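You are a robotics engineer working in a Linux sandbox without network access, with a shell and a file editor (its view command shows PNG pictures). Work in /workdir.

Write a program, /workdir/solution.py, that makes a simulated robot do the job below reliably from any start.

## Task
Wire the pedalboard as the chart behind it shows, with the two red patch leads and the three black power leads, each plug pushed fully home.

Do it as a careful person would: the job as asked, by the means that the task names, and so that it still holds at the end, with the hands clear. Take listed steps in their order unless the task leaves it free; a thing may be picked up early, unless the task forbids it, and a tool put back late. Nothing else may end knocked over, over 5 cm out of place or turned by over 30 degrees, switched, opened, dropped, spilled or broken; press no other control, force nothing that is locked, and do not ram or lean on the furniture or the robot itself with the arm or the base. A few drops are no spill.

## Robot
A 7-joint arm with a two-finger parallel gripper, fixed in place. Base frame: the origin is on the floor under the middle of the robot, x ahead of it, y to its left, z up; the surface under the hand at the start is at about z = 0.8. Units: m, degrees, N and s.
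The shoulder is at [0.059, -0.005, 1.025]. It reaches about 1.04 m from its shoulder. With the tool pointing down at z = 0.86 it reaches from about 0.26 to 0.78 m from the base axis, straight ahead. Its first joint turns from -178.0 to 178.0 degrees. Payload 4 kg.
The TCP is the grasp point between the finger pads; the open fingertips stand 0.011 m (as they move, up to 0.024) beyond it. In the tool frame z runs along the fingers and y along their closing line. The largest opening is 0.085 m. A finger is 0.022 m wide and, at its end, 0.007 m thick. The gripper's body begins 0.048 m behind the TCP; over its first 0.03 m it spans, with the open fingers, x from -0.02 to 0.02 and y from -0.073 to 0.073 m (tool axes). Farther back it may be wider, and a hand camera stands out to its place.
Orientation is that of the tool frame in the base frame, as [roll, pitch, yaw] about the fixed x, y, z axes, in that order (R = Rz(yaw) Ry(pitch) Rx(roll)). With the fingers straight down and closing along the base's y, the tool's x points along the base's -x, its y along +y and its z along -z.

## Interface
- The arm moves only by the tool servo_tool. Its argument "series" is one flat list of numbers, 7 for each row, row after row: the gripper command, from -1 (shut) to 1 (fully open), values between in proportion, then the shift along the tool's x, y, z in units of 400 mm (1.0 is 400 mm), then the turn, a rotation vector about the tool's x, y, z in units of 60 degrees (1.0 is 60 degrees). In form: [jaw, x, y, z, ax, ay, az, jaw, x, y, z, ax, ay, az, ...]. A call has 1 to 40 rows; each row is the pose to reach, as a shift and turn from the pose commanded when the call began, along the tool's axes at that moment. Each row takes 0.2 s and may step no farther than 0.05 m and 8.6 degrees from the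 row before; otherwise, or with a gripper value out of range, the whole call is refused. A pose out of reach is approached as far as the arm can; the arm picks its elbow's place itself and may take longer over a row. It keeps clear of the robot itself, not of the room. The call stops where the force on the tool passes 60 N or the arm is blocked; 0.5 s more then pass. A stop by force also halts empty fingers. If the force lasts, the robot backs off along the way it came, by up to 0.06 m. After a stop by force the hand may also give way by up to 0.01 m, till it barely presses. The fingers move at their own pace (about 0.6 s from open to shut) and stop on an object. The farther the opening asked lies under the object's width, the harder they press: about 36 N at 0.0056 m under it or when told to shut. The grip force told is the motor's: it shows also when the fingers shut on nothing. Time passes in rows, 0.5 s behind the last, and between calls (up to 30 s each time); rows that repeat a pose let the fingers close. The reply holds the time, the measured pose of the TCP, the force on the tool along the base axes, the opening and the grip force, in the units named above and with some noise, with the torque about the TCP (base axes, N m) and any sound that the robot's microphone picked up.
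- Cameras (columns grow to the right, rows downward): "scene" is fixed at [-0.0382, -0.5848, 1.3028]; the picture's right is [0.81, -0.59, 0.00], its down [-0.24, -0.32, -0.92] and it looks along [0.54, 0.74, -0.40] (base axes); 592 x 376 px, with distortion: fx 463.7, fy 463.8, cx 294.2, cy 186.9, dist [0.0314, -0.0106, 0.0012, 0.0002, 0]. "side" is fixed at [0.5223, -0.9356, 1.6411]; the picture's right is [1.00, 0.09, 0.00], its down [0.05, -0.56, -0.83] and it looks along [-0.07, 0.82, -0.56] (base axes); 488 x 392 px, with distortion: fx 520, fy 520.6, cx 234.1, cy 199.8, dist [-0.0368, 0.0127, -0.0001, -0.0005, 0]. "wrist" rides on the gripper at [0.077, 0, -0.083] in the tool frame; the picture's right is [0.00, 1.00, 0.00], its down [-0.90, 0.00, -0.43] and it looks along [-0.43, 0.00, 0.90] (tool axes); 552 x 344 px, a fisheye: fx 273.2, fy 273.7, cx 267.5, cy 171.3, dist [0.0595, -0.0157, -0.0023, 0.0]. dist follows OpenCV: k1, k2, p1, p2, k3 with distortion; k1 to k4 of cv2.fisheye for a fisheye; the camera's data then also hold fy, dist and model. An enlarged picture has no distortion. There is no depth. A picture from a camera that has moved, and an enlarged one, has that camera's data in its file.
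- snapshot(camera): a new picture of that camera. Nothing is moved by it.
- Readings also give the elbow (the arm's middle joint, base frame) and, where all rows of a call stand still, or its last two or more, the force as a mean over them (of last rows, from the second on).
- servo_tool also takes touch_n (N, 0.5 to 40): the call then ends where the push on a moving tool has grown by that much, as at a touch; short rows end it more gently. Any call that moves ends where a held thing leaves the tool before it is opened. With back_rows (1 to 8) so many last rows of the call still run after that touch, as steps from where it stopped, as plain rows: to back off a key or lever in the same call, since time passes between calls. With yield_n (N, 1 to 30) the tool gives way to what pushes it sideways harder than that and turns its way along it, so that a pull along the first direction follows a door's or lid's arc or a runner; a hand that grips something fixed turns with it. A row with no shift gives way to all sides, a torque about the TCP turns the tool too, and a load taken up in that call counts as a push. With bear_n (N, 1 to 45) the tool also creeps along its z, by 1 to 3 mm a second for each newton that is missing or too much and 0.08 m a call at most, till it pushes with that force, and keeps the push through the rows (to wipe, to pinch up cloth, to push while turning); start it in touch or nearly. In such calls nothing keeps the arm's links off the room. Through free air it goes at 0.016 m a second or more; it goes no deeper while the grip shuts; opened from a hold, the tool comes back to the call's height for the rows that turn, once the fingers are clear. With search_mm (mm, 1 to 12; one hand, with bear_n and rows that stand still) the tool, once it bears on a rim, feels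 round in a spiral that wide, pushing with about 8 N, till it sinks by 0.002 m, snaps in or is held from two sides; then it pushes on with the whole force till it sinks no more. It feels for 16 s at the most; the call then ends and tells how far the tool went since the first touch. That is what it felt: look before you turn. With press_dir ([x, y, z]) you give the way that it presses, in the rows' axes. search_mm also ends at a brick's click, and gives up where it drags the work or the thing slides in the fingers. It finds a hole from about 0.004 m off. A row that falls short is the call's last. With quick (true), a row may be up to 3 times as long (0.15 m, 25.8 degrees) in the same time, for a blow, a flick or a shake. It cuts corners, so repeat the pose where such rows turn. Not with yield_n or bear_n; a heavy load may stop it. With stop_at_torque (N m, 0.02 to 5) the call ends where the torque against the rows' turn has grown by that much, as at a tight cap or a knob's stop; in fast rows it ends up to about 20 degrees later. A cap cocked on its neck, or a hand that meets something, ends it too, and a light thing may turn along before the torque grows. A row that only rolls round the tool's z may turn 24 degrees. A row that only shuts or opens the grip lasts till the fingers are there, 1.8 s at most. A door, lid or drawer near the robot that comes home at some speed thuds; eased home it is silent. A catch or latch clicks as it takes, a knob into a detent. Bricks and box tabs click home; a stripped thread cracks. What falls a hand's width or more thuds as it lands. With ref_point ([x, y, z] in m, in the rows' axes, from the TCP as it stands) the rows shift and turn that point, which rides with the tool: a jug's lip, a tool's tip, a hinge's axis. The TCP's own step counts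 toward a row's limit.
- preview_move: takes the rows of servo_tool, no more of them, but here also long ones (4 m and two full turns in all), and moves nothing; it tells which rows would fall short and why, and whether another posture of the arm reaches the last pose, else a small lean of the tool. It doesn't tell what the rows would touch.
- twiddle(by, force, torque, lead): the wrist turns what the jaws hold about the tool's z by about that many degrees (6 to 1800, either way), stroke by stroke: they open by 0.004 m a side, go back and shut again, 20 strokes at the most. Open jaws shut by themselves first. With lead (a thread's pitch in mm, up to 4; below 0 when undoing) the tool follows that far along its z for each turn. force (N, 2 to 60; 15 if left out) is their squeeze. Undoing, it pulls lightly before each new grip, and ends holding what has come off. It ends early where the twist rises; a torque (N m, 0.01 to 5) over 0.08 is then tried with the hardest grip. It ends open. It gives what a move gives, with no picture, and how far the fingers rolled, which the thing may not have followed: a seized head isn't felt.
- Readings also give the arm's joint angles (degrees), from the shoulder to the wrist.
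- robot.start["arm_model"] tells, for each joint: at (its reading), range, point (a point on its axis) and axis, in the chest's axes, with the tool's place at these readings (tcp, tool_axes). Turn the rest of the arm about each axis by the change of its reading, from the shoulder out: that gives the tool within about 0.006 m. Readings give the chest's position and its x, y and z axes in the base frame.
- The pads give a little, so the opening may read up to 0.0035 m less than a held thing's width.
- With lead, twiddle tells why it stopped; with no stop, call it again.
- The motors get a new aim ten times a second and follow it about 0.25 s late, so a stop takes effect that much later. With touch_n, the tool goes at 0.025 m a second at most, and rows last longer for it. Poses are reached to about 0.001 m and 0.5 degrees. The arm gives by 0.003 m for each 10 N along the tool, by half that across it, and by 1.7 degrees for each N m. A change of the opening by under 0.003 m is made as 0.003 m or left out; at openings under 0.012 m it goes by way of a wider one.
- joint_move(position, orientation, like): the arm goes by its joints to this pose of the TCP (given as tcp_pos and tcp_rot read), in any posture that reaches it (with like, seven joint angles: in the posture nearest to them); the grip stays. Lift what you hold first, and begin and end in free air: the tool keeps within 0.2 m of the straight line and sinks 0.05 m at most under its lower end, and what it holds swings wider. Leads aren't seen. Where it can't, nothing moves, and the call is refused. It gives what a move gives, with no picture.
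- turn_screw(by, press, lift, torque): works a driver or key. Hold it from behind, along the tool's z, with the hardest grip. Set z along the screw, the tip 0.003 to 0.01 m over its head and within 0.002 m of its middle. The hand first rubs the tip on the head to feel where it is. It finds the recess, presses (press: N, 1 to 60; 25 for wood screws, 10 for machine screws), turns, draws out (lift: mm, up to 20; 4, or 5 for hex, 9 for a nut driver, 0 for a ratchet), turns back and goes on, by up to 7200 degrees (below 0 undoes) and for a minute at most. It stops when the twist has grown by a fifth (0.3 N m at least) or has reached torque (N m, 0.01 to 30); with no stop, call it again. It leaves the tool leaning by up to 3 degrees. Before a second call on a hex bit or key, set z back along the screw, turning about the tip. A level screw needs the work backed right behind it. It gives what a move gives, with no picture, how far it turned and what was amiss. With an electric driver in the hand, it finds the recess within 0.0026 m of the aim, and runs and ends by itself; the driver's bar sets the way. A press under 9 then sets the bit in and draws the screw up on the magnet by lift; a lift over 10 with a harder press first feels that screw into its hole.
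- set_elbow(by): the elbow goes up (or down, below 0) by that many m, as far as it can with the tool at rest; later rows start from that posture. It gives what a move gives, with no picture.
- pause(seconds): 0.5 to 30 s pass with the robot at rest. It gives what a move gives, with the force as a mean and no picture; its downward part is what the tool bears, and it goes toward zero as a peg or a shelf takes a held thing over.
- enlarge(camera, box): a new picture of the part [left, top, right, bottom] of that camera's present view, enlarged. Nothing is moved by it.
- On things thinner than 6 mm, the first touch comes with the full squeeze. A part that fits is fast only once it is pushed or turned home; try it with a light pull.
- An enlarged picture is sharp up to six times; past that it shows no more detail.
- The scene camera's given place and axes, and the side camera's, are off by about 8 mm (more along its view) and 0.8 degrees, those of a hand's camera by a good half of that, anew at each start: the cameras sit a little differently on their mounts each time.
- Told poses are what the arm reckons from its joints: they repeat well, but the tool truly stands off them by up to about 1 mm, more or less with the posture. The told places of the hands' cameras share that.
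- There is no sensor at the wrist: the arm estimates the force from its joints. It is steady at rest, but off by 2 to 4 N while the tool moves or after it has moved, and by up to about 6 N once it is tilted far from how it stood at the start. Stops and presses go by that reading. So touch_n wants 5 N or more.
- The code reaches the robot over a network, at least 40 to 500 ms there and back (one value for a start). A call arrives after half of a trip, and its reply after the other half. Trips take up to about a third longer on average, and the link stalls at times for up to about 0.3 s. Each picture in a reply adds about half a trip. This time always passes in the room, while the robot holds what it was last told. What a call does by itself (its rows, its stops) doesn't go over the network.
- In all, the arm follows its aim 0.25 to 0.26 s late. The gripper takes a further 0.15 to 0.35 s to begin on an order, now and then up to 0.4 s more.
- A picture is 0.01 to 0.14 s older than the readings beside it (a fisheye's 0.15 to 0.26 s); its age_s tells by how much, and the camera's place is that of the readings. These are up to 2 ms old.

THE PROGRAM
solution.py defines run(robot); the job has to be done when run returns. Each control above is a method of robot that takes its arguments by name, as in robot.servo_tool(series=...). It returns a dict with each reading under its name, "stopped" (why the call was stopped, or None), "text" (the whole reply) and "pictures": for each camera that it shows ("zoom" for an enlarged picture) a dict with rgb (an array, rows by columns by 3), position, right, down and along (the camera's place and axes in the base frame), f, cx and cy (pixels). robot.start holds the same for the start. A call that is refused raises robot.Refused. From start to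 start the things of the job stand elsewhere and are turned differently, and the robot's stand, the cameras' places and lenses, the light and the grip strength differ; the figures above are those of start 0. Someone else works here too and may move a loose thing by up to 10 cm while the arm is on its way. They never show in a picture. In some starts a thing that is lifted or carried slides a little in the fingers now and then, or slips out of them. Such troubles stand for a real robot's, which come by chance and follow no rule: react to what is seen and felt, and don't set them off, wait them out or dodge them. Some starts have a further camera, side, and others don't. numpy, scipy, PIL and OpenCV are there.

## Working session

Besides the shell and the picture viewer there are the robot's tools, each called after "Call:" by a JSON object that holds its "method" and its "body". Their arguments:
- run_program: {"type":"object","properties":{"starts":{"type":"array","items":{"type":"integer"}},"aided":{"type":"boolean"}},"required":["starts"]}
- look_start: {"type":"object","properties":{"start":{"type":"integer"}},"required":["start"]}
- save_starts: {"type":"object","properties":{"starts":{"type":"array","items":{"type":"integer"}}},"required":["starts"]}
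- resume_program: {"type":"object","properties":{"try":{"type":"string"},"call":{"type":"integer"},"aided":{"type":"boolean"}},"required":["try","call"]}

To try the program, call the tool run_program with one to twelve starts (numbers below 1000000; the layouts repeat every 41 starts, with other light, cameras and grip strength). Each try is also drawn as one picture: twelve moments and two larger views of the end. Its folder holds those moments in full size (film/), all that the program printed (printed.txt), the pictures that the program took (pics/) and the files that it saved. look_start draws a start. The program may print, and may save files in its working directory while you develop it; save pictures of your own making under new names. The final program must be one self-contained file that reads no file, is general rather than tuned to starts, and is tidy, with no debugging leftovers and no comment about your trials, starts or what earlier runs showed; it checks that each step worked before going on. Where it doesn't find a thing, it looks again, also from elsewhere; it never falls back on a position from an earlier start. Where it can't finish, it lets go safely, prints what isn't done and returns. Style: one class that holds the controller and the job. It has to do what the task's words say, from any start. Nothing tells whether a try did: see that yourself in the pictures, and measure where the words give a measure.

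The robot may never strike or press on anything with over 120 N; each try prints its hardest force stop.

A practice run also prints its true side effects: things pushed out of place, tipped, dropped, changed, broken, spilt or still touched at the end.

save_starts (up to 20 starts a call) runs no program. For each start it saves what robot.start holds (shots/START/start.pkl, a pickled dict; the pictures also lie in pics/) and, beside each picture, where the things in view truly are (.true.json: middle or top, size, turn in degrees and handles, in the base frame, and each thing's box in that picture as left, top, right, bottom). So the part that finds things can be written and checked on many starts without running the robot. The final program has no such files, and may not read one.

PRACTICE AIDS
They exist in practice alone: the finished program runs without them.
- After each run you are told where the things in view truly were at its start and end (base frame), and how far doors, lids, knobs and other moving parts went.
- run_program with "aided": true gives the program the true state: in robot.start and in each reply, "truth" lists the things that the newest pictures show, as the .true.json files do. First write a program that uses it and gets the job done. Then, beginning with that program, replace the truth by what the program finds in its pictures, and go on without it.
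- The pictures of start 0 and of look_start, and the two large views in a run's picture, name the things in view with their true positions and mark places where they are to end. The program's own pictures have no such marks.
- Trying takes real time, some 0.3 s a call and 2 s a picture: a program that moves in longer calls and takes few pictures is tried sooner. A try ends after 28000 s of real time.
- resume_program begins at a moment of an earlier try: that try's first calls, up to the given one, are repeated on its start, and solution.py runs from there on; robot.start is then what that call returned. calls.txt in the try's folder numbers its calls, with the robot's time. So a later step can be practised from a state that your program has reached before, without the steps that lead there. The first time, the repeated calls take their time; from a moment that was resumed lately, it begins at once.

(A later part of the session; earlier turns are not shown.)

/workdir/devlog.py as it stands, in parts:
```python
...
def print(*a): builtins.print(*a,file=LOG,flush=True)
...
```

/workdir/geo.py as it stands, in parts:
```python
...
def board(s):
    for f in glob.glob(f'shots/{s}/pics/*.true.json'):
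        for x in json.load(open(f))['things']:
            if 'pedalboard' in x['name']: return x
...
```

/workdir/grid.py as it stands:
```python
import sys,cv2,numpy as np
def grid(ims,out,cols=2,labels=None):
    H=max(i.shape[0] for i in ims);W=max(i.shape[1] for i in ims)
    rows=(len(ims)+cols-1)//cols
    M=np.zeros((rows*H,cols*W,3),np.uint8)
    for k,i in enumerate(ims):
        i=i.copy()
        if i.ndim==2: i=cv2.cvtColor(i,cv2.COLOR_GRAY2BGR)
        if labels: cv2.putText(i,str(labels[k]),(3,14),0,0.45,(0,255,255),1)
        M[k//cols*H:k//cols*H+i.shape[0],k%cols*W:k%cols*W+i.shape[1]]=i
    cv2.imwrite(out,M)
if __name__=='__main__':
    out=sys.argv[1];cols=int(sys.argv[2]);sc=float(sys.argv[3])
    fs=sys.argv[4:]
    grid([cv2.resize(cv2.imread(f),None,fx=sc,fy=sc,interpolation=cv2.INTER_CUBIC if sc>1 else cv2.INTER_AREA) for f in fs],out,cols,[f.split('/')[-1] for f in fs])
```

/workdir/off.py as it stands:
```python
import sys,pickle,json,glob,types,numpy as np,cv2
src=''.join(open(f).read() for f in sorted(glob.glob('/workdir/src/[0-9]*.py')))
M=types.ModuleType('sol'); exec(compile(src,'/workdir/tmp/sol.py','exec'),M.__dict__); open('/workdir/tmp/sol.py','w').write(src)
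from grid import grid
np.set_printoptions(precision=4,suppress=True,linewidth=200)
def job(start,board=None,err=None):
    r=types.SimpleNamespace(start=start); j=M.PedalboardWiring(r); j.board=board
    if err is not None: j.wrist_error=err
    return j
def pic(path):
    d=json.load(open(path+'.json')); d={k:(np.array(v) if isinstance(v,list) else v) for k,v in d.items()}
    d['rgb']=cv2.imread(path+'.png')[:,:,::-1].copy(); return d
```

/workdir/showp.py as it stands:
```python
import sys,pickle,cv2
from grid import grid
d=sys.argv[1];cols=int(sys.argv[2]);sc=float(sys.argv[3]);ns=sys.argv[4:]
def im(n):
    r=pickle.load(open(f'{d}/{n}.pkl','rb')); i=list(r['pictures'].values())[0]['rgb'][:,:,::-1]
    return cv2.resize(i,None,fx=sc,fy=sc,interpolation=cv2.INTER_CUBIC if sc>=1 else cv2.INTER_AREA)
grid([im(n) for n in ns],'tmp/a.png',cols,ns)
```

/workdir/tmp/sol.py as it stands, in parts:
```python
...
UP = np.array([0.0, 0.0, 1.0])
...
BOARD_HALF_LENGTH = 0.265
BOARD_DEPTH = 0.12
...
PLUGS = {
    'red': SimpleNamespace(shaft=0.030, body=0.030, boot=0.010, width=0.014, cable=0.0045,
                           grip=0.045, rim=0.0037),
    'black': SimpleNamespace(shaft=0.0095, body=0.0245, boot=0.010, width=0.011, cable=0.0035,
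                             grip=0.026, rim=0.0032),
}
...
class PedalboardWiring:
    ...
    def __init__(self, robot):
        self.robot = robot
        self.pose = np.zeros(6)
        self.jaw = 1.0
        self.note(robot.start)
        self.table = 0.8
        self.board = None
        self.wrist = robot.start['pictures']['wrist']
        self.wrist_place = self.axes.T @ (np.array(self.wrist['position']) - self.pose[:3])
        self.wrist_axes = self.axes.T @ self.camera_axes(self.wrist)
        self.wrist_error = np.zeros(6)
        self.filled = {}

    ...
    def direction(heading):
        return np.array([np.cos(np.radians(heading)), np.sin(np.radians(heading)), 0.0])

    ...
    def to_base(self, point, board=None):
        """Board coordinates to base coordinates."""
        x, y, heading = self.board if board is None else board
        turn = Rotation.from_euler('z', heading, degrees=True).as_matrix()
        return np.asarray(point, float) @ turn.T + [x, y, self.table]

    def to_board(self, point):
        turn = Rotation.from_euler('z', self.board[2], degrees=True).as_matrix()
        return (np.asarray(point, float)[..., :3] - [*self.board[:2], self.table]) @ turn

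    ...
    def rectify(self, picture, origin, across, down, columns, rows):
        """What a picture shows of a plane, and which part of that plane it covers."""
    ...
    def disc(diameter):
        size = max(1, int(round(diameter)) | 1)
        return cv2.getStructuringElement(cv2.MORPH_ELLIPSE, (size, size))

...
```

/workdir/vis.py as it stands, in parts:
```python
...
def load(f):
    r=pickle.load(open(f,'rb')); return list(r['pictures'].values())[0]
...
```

View /workdir/tmp/a.png

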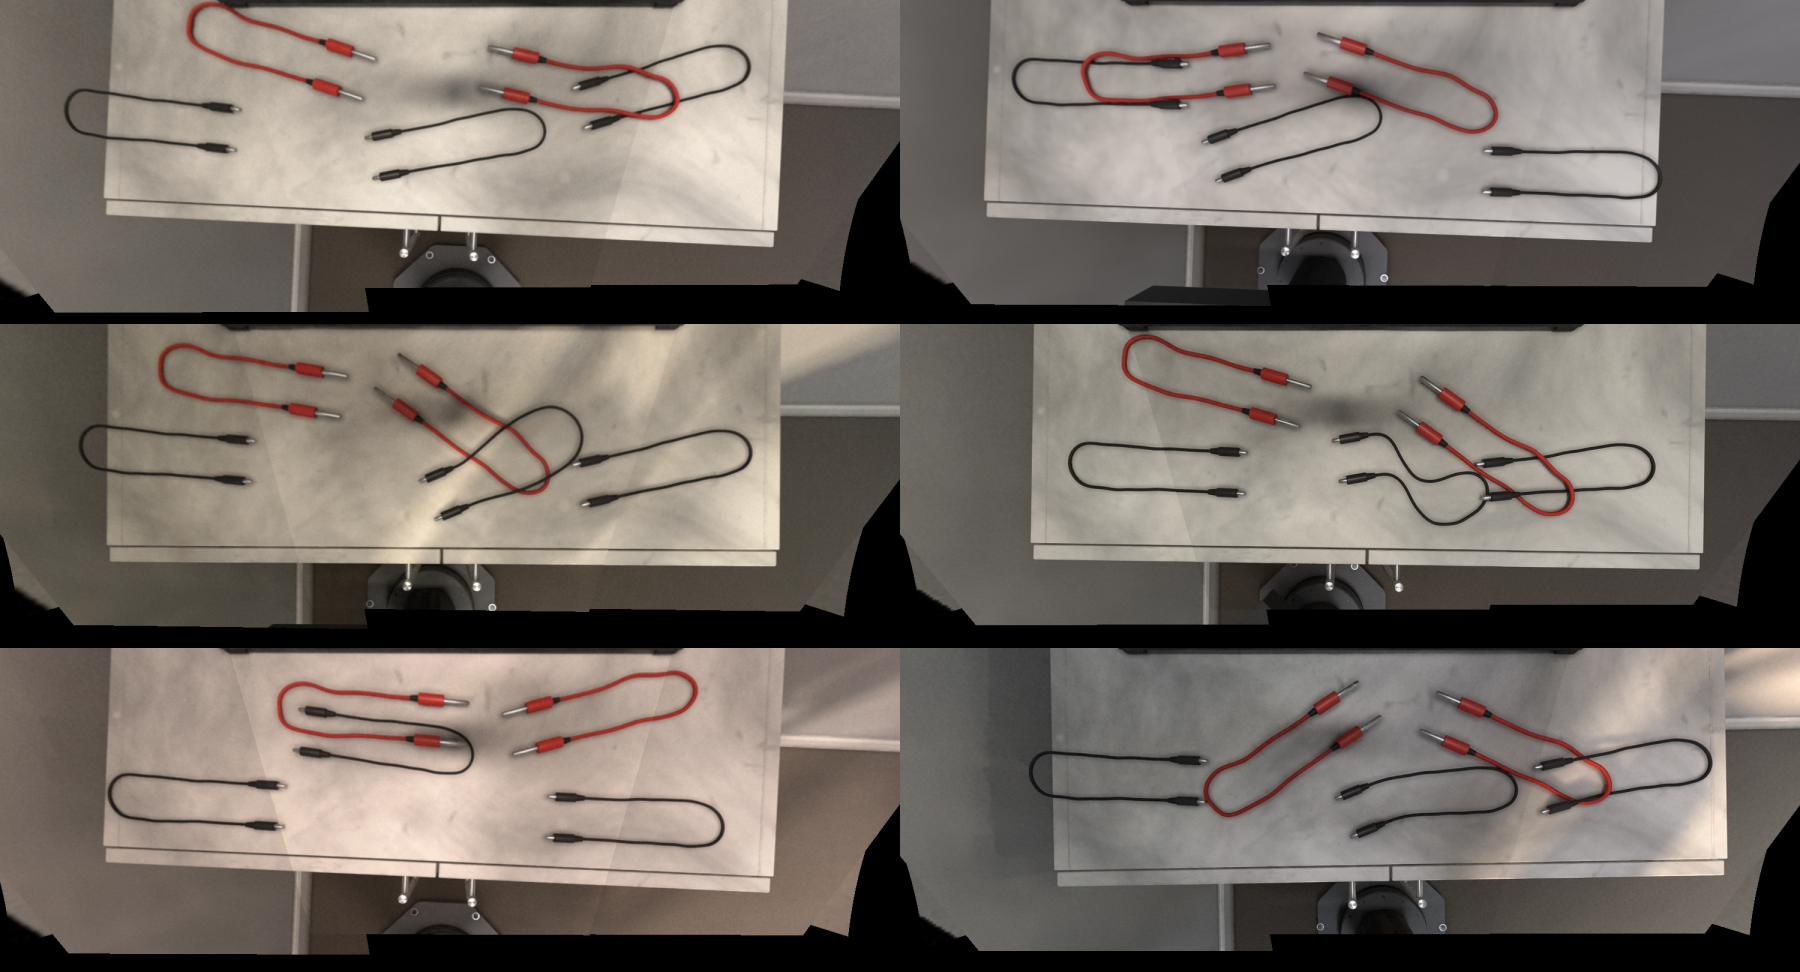

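```bash
cd /workdir; ls runs/008_start0/*.pkl runs/009*/*.pkl runs/010*/*.pkl | tr '\n' ' '; python3 showp.py runs/008_start0 3 0.9 heldz al $(ls runs/008_start0/*.pkl | sed 's/.*\///; s/.pkl//' | grep -v "^heldz$\|^al$" | head -4)
```

```text
runs/008_start0/al.pkl runs/008_start0/alz.pkl runs/008_start0/at.pkl runs/008_start0/held.pkl runs/008_start0/heldz.pkl runs/008_start0/pre.pkl runs/008_start0/s1.pkl runs/008_start0/s2.pkl runs/008_start0/s3.pkl runs/008_start0/s4.pkl runs/010_start0/in.pkl runs/010_start0/inz.pkl runs/010_start0/out.pkl runs/010_start0/s3.pkl runs/010_start0/s5.pkl ls: cannot access 'runs/009*/*.pkl': No such file or directory
```

View /workdir/tmp/a.png

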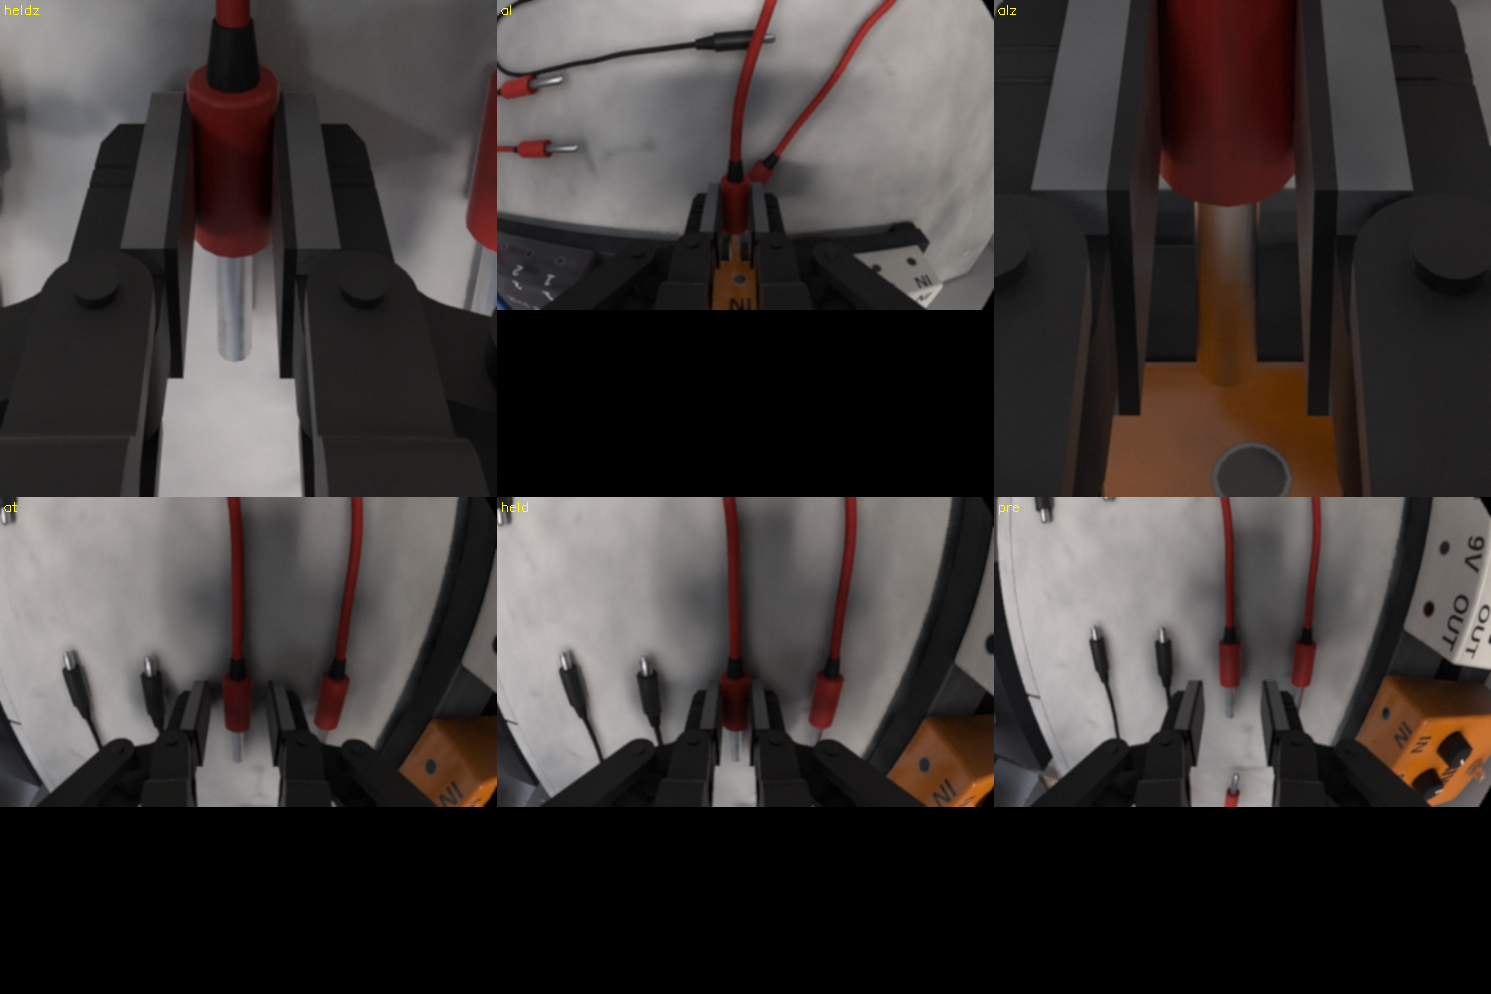

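```bash
cd /workdir; cat > src/50_leads.py <<'E'
    # ------------------------------------------------------------------ seeing the leads

    def table_view(self, pictures, middle, heading, size, resolution):
        """Pictures from one place laid onto a level plane, with soft masks of the red and black things."""
        across, down = self.direction(heading - 90) * resolution, -self.direction(heading) * resolution
        columns, rows = (int(side / resolution) for side in size)
        origin = middle - across * columns / 2 - down * rows / 2
        shade, seen = np.ones((rows, columns, 3), np.float32), np.zeros((rows, columns), bool)
        window = int(0.032 / resolution) | 1
        for picture in pictures:
            image, covered = self.rectify(picture, origin, across, down, columns, rows)
            image = cv2.GaussianBlur(image.astype(np.float32) + 2, (0, 0), 0.6)
            ground = cv2.morphologyEx(cv2.blur(image, (3, 3)), cv2.MORPH_CLOSE, np.ones((window, window)))
            shade[covered] = (image / cv2.blur(ground, (5, 5)))[covered]
            seen |= covered
        red, green, blue = cv2.split(shade)
        redness = np.clip(((red - (green + blue) / 2) / (red + (green + blue) / 2 + 0.1) - 0.12) / 0.2, 0, 1)
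        blackness = np.clip((0.72 - shade.mean(2)) / 0.3, 0, 1) * (1 - redness)
        return SimpleNamespace(origin=origin, across=across, down=down, resolution=resolution, seen=seen,
                               eye=pictures[0]['position'], mask={'red': redness, 'black': blackness})

    @staticmethod
    def view_pixels(view, points):
        """Where points appear in a table view."""
        rays = np.asarray(points, float) - view.eye
        hits = view.eye + rays * (view.origin[2] - view.eye[2]) / rays[..., 2:]
        return (hits - view.origin) @ np.column_stack([view.across, view.down]) / view.resolution ** 2

    @staticmethod
    def view_points(view, pixels):
        return view.origin + np.asarray(pixels, float) @ np.array([view.across, view.down])

    @staticmethod
    def sample(image, pixels):
        flat = pixels.reshape(-1, pixels.shape[-2], 2).astype(np.float32)
        values = [cv2.remap(image, part[..., 0], part[..., 1], cv2.INTER_LINEAR)
                  for part in np.array_split(flat, 1 + len(flat) // 30000)]
        return np.concatenate(values).reshape(pixels.shape[:-1])

    def plug_scores(self, view, colour, middles, headings):
        """How well a plug fits the view, for each given middle of its body and heading."""
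        shape = PLUGS[colour]
        own, black = view.mask[colour], view.mask['black']
        either = np.maximum(own, 0.8 * view.mask['black' if colour == 'red' else 'red'])
        ahead = np.stack([np.cos(np.radians(headings)), np.sin(np.radians(headings)), 0 * headings], -1)
        left = np.cross(UP, ahead)
        slant = (middles - view.eye) / (view.eye[2] - middles[:, 2:])
        # A round body seen at a slant looks wider and longer.
        wider = np.hypot(1, (slant * left).sum(1))[:, None]
        longer = np.abs((slant * ahead).sum(1))[:, None]
        half, radius, margin = shape.body / 2, shape.width / 2, 0.0011

        def mean(mask, along, aside):
            along, aside = np.broadcast_arrays(along + 0 * wider, aside + 0 * wider)
            points = middles[:, None] + along[..., None] * ahead[:, None] + aside[..., None] * left[:, None]
            return self.sample(mask, self.view_pixels(view, points)).mean(1)

        flank = np.tile(np.linspace(-0.85, 0.85, 7), 2) * half
        sides = np.repeat([-1, 1], 7)
        shoulders = np.array([-0.8, -0.7, 0.7, 0.8]) * radius
        end = half + 0.66 * radius * longer
        body = mean(either, flank, sides * (radius * wider - margin))
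        core = mean(own, flank, sides * radius * 0.35)
        flanks = mean(own, flank, sides * (radius * wider + margin))
        front = mean(either, end - margin, shoulders * wider) - mean(own, end + margin, shoulders * wider)
        rear = mean(either, margin - end, shoulders * wider) - mean(own, -end - 2 * margin, shoulders * wider)
        boot = mean(black, -half - np.linspace(0.4, 0.8, 4) * shape.boot, 0)
        cable = mean(either, -half - shape.boot - np.linspace(0.002, 0.008, 4), 0)
        beyond = mean(own, half + np.linspace(0.004, 0.02, 8), 0)
        return (0.3 * body + 0.2 * core - 0.35 * flanks + 0.16 * front + 0.08 * rear
                + 0.14 * boot + 0.12 * cable - 0.15 * beyond)

    def fit_plug(self, view, colour, middle, heading, reach, swing):
        """The best fitting plug within `reach` of a point and `swing` degrees of a heading."""
        step, angle_step = 0.0015, 7.5
        while step > 0.0001:
            offsets = np.arange(-round(reach / step), round(reach / step) + 1) * step
            angles = np.arange(-round(swing / angle_step), round(swing / angle_step) + 1) * angle_step
            x, y, angle = (grid.ravel() for grid in np.meshgrid(offsets, offsets, angles))
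            middles = middle + np.column_stack([x, y, 0 * x])
            scores = self.plug_scores(view, colour, middles, heading + angle)
            best = scores.argmax()
            middle, heading = middles[best], heading + angle[best]
            reach, swing, step, angle_step = step, angle_step, step / 3, angle_step / 3
        return SimpleNamespace(colour=colour, middle=middle, heading=heading, pitch=0.0, score=scores[best])

    def find_plugs(self, view, colour):
        """The plugs of a colour that lie on the table."""
        solid = cv2.morphologyEx((view.mask[colour] > 0.5).astype(np.uint8), cv2.MORPH_CLOSE, self.disc(3))
        depth = cv2.distanceTransform(solid, cv2.DIST_L2, 5) * view.resolution
        depth = cv2.GaussianBlur(depth, (0, 0), 0.002 / view.resolution)
        fits = []
        while depth.max() > 0.21 * PLUGS[colour].width and len(fits) < 60:
            pixel = cv2.minMaxLoc(depth)[3]
            cv2.circle(depth, pixel, int(0.009 / view.resolution), 0, -1)
            point = self.view_points(view, pixel)
            if self.gap_to_board(point) > 0.004:
                fits.append(self.fit_plug(view, colour, point, 0.0, 0.006, 180))
        plugs = []
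        for fit in sorted(fits, key=lambda fit: -fit.score):
            if fit.score > 0.58 and not any(self.overlap(fit, plug) for plug in plugs):
                plugs.append(fit)
        return plugs

    def overlap(self, plug, other):
        offset = plug.middle - other.middle
        return (abs(offset @ self.direction(other.heading)) < 0.026
                and abs(offset @ self.direction(other.heading + 90)) < 0.008)

    def gap_to_board(self, points):
        """The level distance of points from the pedalboard."""
        x, y, _ = np.moveaxis(self.to_board(points), -1, 0)
        return np.hypot(np.maximum(np.maximum(-x, x - BOARD_DEPTH), 0),
                        np.maximum(np.abs(y) - BOARD_HALF_LENGTH, 0))

    def along_plug(self, plug, distance):
        """The point of a plug's axis that lies so far behind its tip."""
        shape, pitch = PLUGS[plug.colour], np.radians(plug.pitch)
        axis = self.direction(plug.heading) * np.cos(pitch) + UP * np.sin(pitch)
        return plug.middle + axis * (shape.shaft + shape.body / 2 - distance)

    def cable_end(self, view, plug):
        """The pixel at which a plug's cable leaves it, and its way there as an angle in the view."""
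        shape = PLUGS[plug.colour]
        front, back = self.view_pixels(view, [plug.middle,
                                              self.along_plug(plug, shape.shaft + shape.body + shape.boot)])
        return back, np.arctan2(*(back - front)[::-1])

    def trace(self, view, plug, others):
        """Follows a plug's cable by a beam search. Gives the cost and the path to each other plug."""
        stride = 0.006 / view.resolution
        other_colour = 'black' if plug.colour == 'red' else 'red'
        cable = np.maximum(view.mask[plug.colour], 0.75 * view.mask[other_colour])
        cable = np.minimum(cv2.GaussianBlur(cable, (0, 0), 0.0008 / view.resolution) / 0.8, 1)
        turns = np.radians([0, 5, -5, 11, -11, 19, -19, 30, -30, 44, -44])
        ends = [self.cable_end(view, other) for other in others]
        start, way = self.cable_end(view, plug)
        paths, ways, costs = start[None, None], np.array([way]), np.zeros(1)
        best = [(np.inf, None)] * len(others)
        for count in range(1, 70):
            parents = np.repeat(np.arange(len(ways)), len(turns))
            ways = (ways[:, None] + turns).ravel()
            steps = stride * np.column_stack([np.cos(ways), np.sin(ways)])
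            points = paths[parents, -1, None] + steps[:, None] * np.array([[0.33], [0.67], [1]])
            costs = (costs[:, None] + 2 * turns ** 2).ravel() + 1.5 * (1 - self.sample(cable, points)).mean(1)
            cells = np.column_stack([points[:, -1] * 5 / stride, ways % (2 * np.pi) / 0.15]).round()
            order = costs.argsort()
            keep = order[np.sort(np.unique(cells[order] @ [1e6, 1e2, 1], return_index=True)[1])[:900]]
            paths = np.concatenate([paths[parents[keep]], points[keep, -1:]], 1)
            ways, costs = ways[keep], costs[keep]
            for index, (end, end_way) in enumerate(ends):
                misses = np.linalg.norm(paths[:, -1] - end, axis=1) / stride
                totals = (costs + 2 * np.maximum(misses - 0.6, 0) + 3 * (1 + np.cos(ways - end_way))
                          + 0.5 * max(abs(count - 57) - 7, 0))
                if totals.min() < best[index][0]:
                    best[index] = (totals.min(), self.view_points(view, paths[totals.argmin()]))
        return best

    def pair_up(self, view, plugs):
        """Gives each plug the partner at its cable's other end, and that cable's path, or None."""
        traces = [self.trace(view, plug, plugs) for plug in plugs]

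        def cheapest(rest):
            if not rest:
                return 0.0, []
            first, options = rest[0], []
            for second in rest:
                cost, pairs = cheapest([index for index in rest if index not in (first, second)])
                if second == first:
                    options.append((cost + 13, pairs))
                else:
                    options.append((cost + min(traces[first][second][0], traces[second][first][0]),
                                    pairs + [(first, second)]))
            return min(options)

        for plug in plugs:
            plug.partner = plug.cable = None
        for first, second in cheapest(list(range(len(plugs))))[1]:
            (cost, path), (back_cost, back_path) = traces[first][second], traces[second][first]
            path = path if cost < back_cost else back_path[::-1]
            plugs[first].partner, plugs[first].cable = plugs[second], path
            plugs[second].partner, plugs[second].cable = plugs[first], path[::-1]
            plugs[first].trace_cost = plugs[second].trace_cost = min(cost, back_cost)

E
cat > devdraw.py <<'E'
def draw(j,view,plugs):
    im=np.dstack([1-view.mask['black']-view.mask['red']]*2+[1-view.mask['black']]); im=(np.clip(im,0,1)*200+55).astype(np.uint8).copy()
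    for p in plugs:
        a,b=j.view_pixels(view,[j.along_plug(p,0),p.middle]).round().astype(int)
        cv2.line(im,tuple(map(int,a)),tuple(map(int,b)),(0,200,0),1); cv2.circle(im,tuple(map(int,b)),2,(0,255,255),-1)
        cv2.putText(im,'%.2f'%p.score,(int(b[0])-10,int(b[1])-10),0,0.45,(200,0,0),1)
        if getattr(p,'cable',None) is not None:
            px=j.view_pixels(view,p.cable); cv2.polylines(im,[px.round().astype(np.int32)],False,(255,200,0),1)
            m=px[len(px)//2] if len(px)%2 else (px[len(px)//2]+px[len(px)//2-1])/2
            cv2.putText(im,'%.0f/%d'%(p.trace_cost,len(px)),(int(m[0]),int(m[1])),0,0.45,(0,120,0),1)
    return im
E
cat > t_det.py <<'E'
from off import *
import time
exec(open('devdraw.py').read())
ims=[]
for f in sorted(glob.glob('runs/01[23]*/data.pkl')):
    d=pickle.load(open(f,'rb')); j=job(d['start'],d['board'],d['err']); t0=time.time()
    v=j.table_view([d['tiles'][i] for i in (0,2,1)],j.to_base([-0.125,0,0.006]),j.board[2],(0.92,0.35),0.0008)
    P=[]
    t1=time.time()
    for c in('red','black'):
        p=j.find_plugs(v,c); t2=time.time(); j.pair_up(v,p); P+=p
    T=[np.array(x['centre']) for x in d['truth'] if 'plug' in x['name']]
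    E=[]
    for p in P:
        c=j.along_plug(p,0.035 if p.colour=='red' else 0.022); e=min((c-t for t in T),key=np.linalg.norm)
        E.append((e@j.direction(p.heading),e@j.direction(p.heading+90)))
    print(f,len(P),'t %.1f %.1f'%(t1-t0,time.time()-t1),(np.array(E).T*1000).round().astype(int).tolist())
    ims.append(cv2.resize(draw(j,v,P),None,fx=0.75,fy=0.75,interpolation=cv2.INTER_AREA))
grid(ims[1:],'tmp/a.png',2)
E
python3 t_det.py
```

```text
runs/012_start1/data.pkl 13 t 0.2 4.5 [[-2, 0, 0, -1, -1, -1, 0, 0, 0, 1, 195, 203, 68], [-2, 3, 4, -2, -3, -3, 4, 5, -1, -2, -85, -14, -44]]
runs/012_start24/data.pkl 11 t 0.2 3.3 [[0, 0, -1, -1, -1, -1, 2, 1, 0, 0, 157], [0, 1, -1, 0, -2, -1, 2, 3, 0, 0, 2]]
runs/012_start37/data.pkl 12 t 0.2 3.3 [[-2, 0, 0, -1, 0, 0, 0, 1, 1, -1, 159, 53], [1, 0, 0, 1, -1, -1, 1, 1, -1, -1, 5, 88]]
runs/013_start16/data.pkl 15 t 0.2 4.4 [[-2, -3, 0, 0, -3, -3, -2, 2, 3, -2, 60, 22, 146, 30, -70], [-2, -2, 2, 2, -2, -2, -1, 2, 2, -1, -117, 94, 40, 141, -111]]
runs/013_start17/data.pkl 17 t 0.2 5.2 [[0, 0, 0, 1, -3, -3, 1, 1, 0, 2, 88, 117, 160, -76, 154, -124, 17], [-2, -2, 3, 3, -3, -2, -2, 3, -2, 3, -51, -88, 129, 91, -15, 36, -17]]
runs/013_start23/data.pkl 13 t 0.2 3.6 [[-3, 1, -2, 1, -3, -3, 3, 3, -2, -3, 128, 172, -38], [-3, 2, -3, 2, -1, -1, 3, 2, -1, -1, -4, 102, 50]]
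runs/013_start26/data.pkl 14 t 0.2 3.9 [[-1, -1, -1, -1, 0, -1, 1, 0, 0, -3, 191, 184, -71, 23], [0, -1, 0, 1, 0, 0, 0, 1, 1, 0, -67, -3, -103, -122]]
runs/013_start28/data.pkl 13 t 0.2 3.6 [[1, 0, -1, -2, -1, 2, 1, -3, -2, 0, 137, 193, 90], [2, 2, -1, -1, -1, 3, 2, -2, -2, -1, -24, -14, 161]]
runs/013_start35/data.pkl 14 t 0.2 4.0 [[0, -1, 0, -1, 0, 0, 1, 0, 0, 0, 138, 85, 11, 13], [0, 0, 1, -1, 0, 1, 0, 1, -1, 0, -84, 117, 70, 93]]
runs/013_start5/data.pkl 12 t 0.2 3.1 [[-3, 0, -3, 0, -1, 0, 1, -1, -2, 1, 132, 117], [-1, 1, 0, 2, -1, 0, 1, -1, -1, 1, -102, 101]]
runs/013_start7/data.pkl 15 t 0.2 4.2 [[-1, -2, 1, 2, 2, 2, -2, -1, 2, 2, 120, 169, 12, -90, -12], [3, 3, -3, -2, -3, -3, 4, 4, -3, -3, -129, 18, -39, 38, 117]]
```

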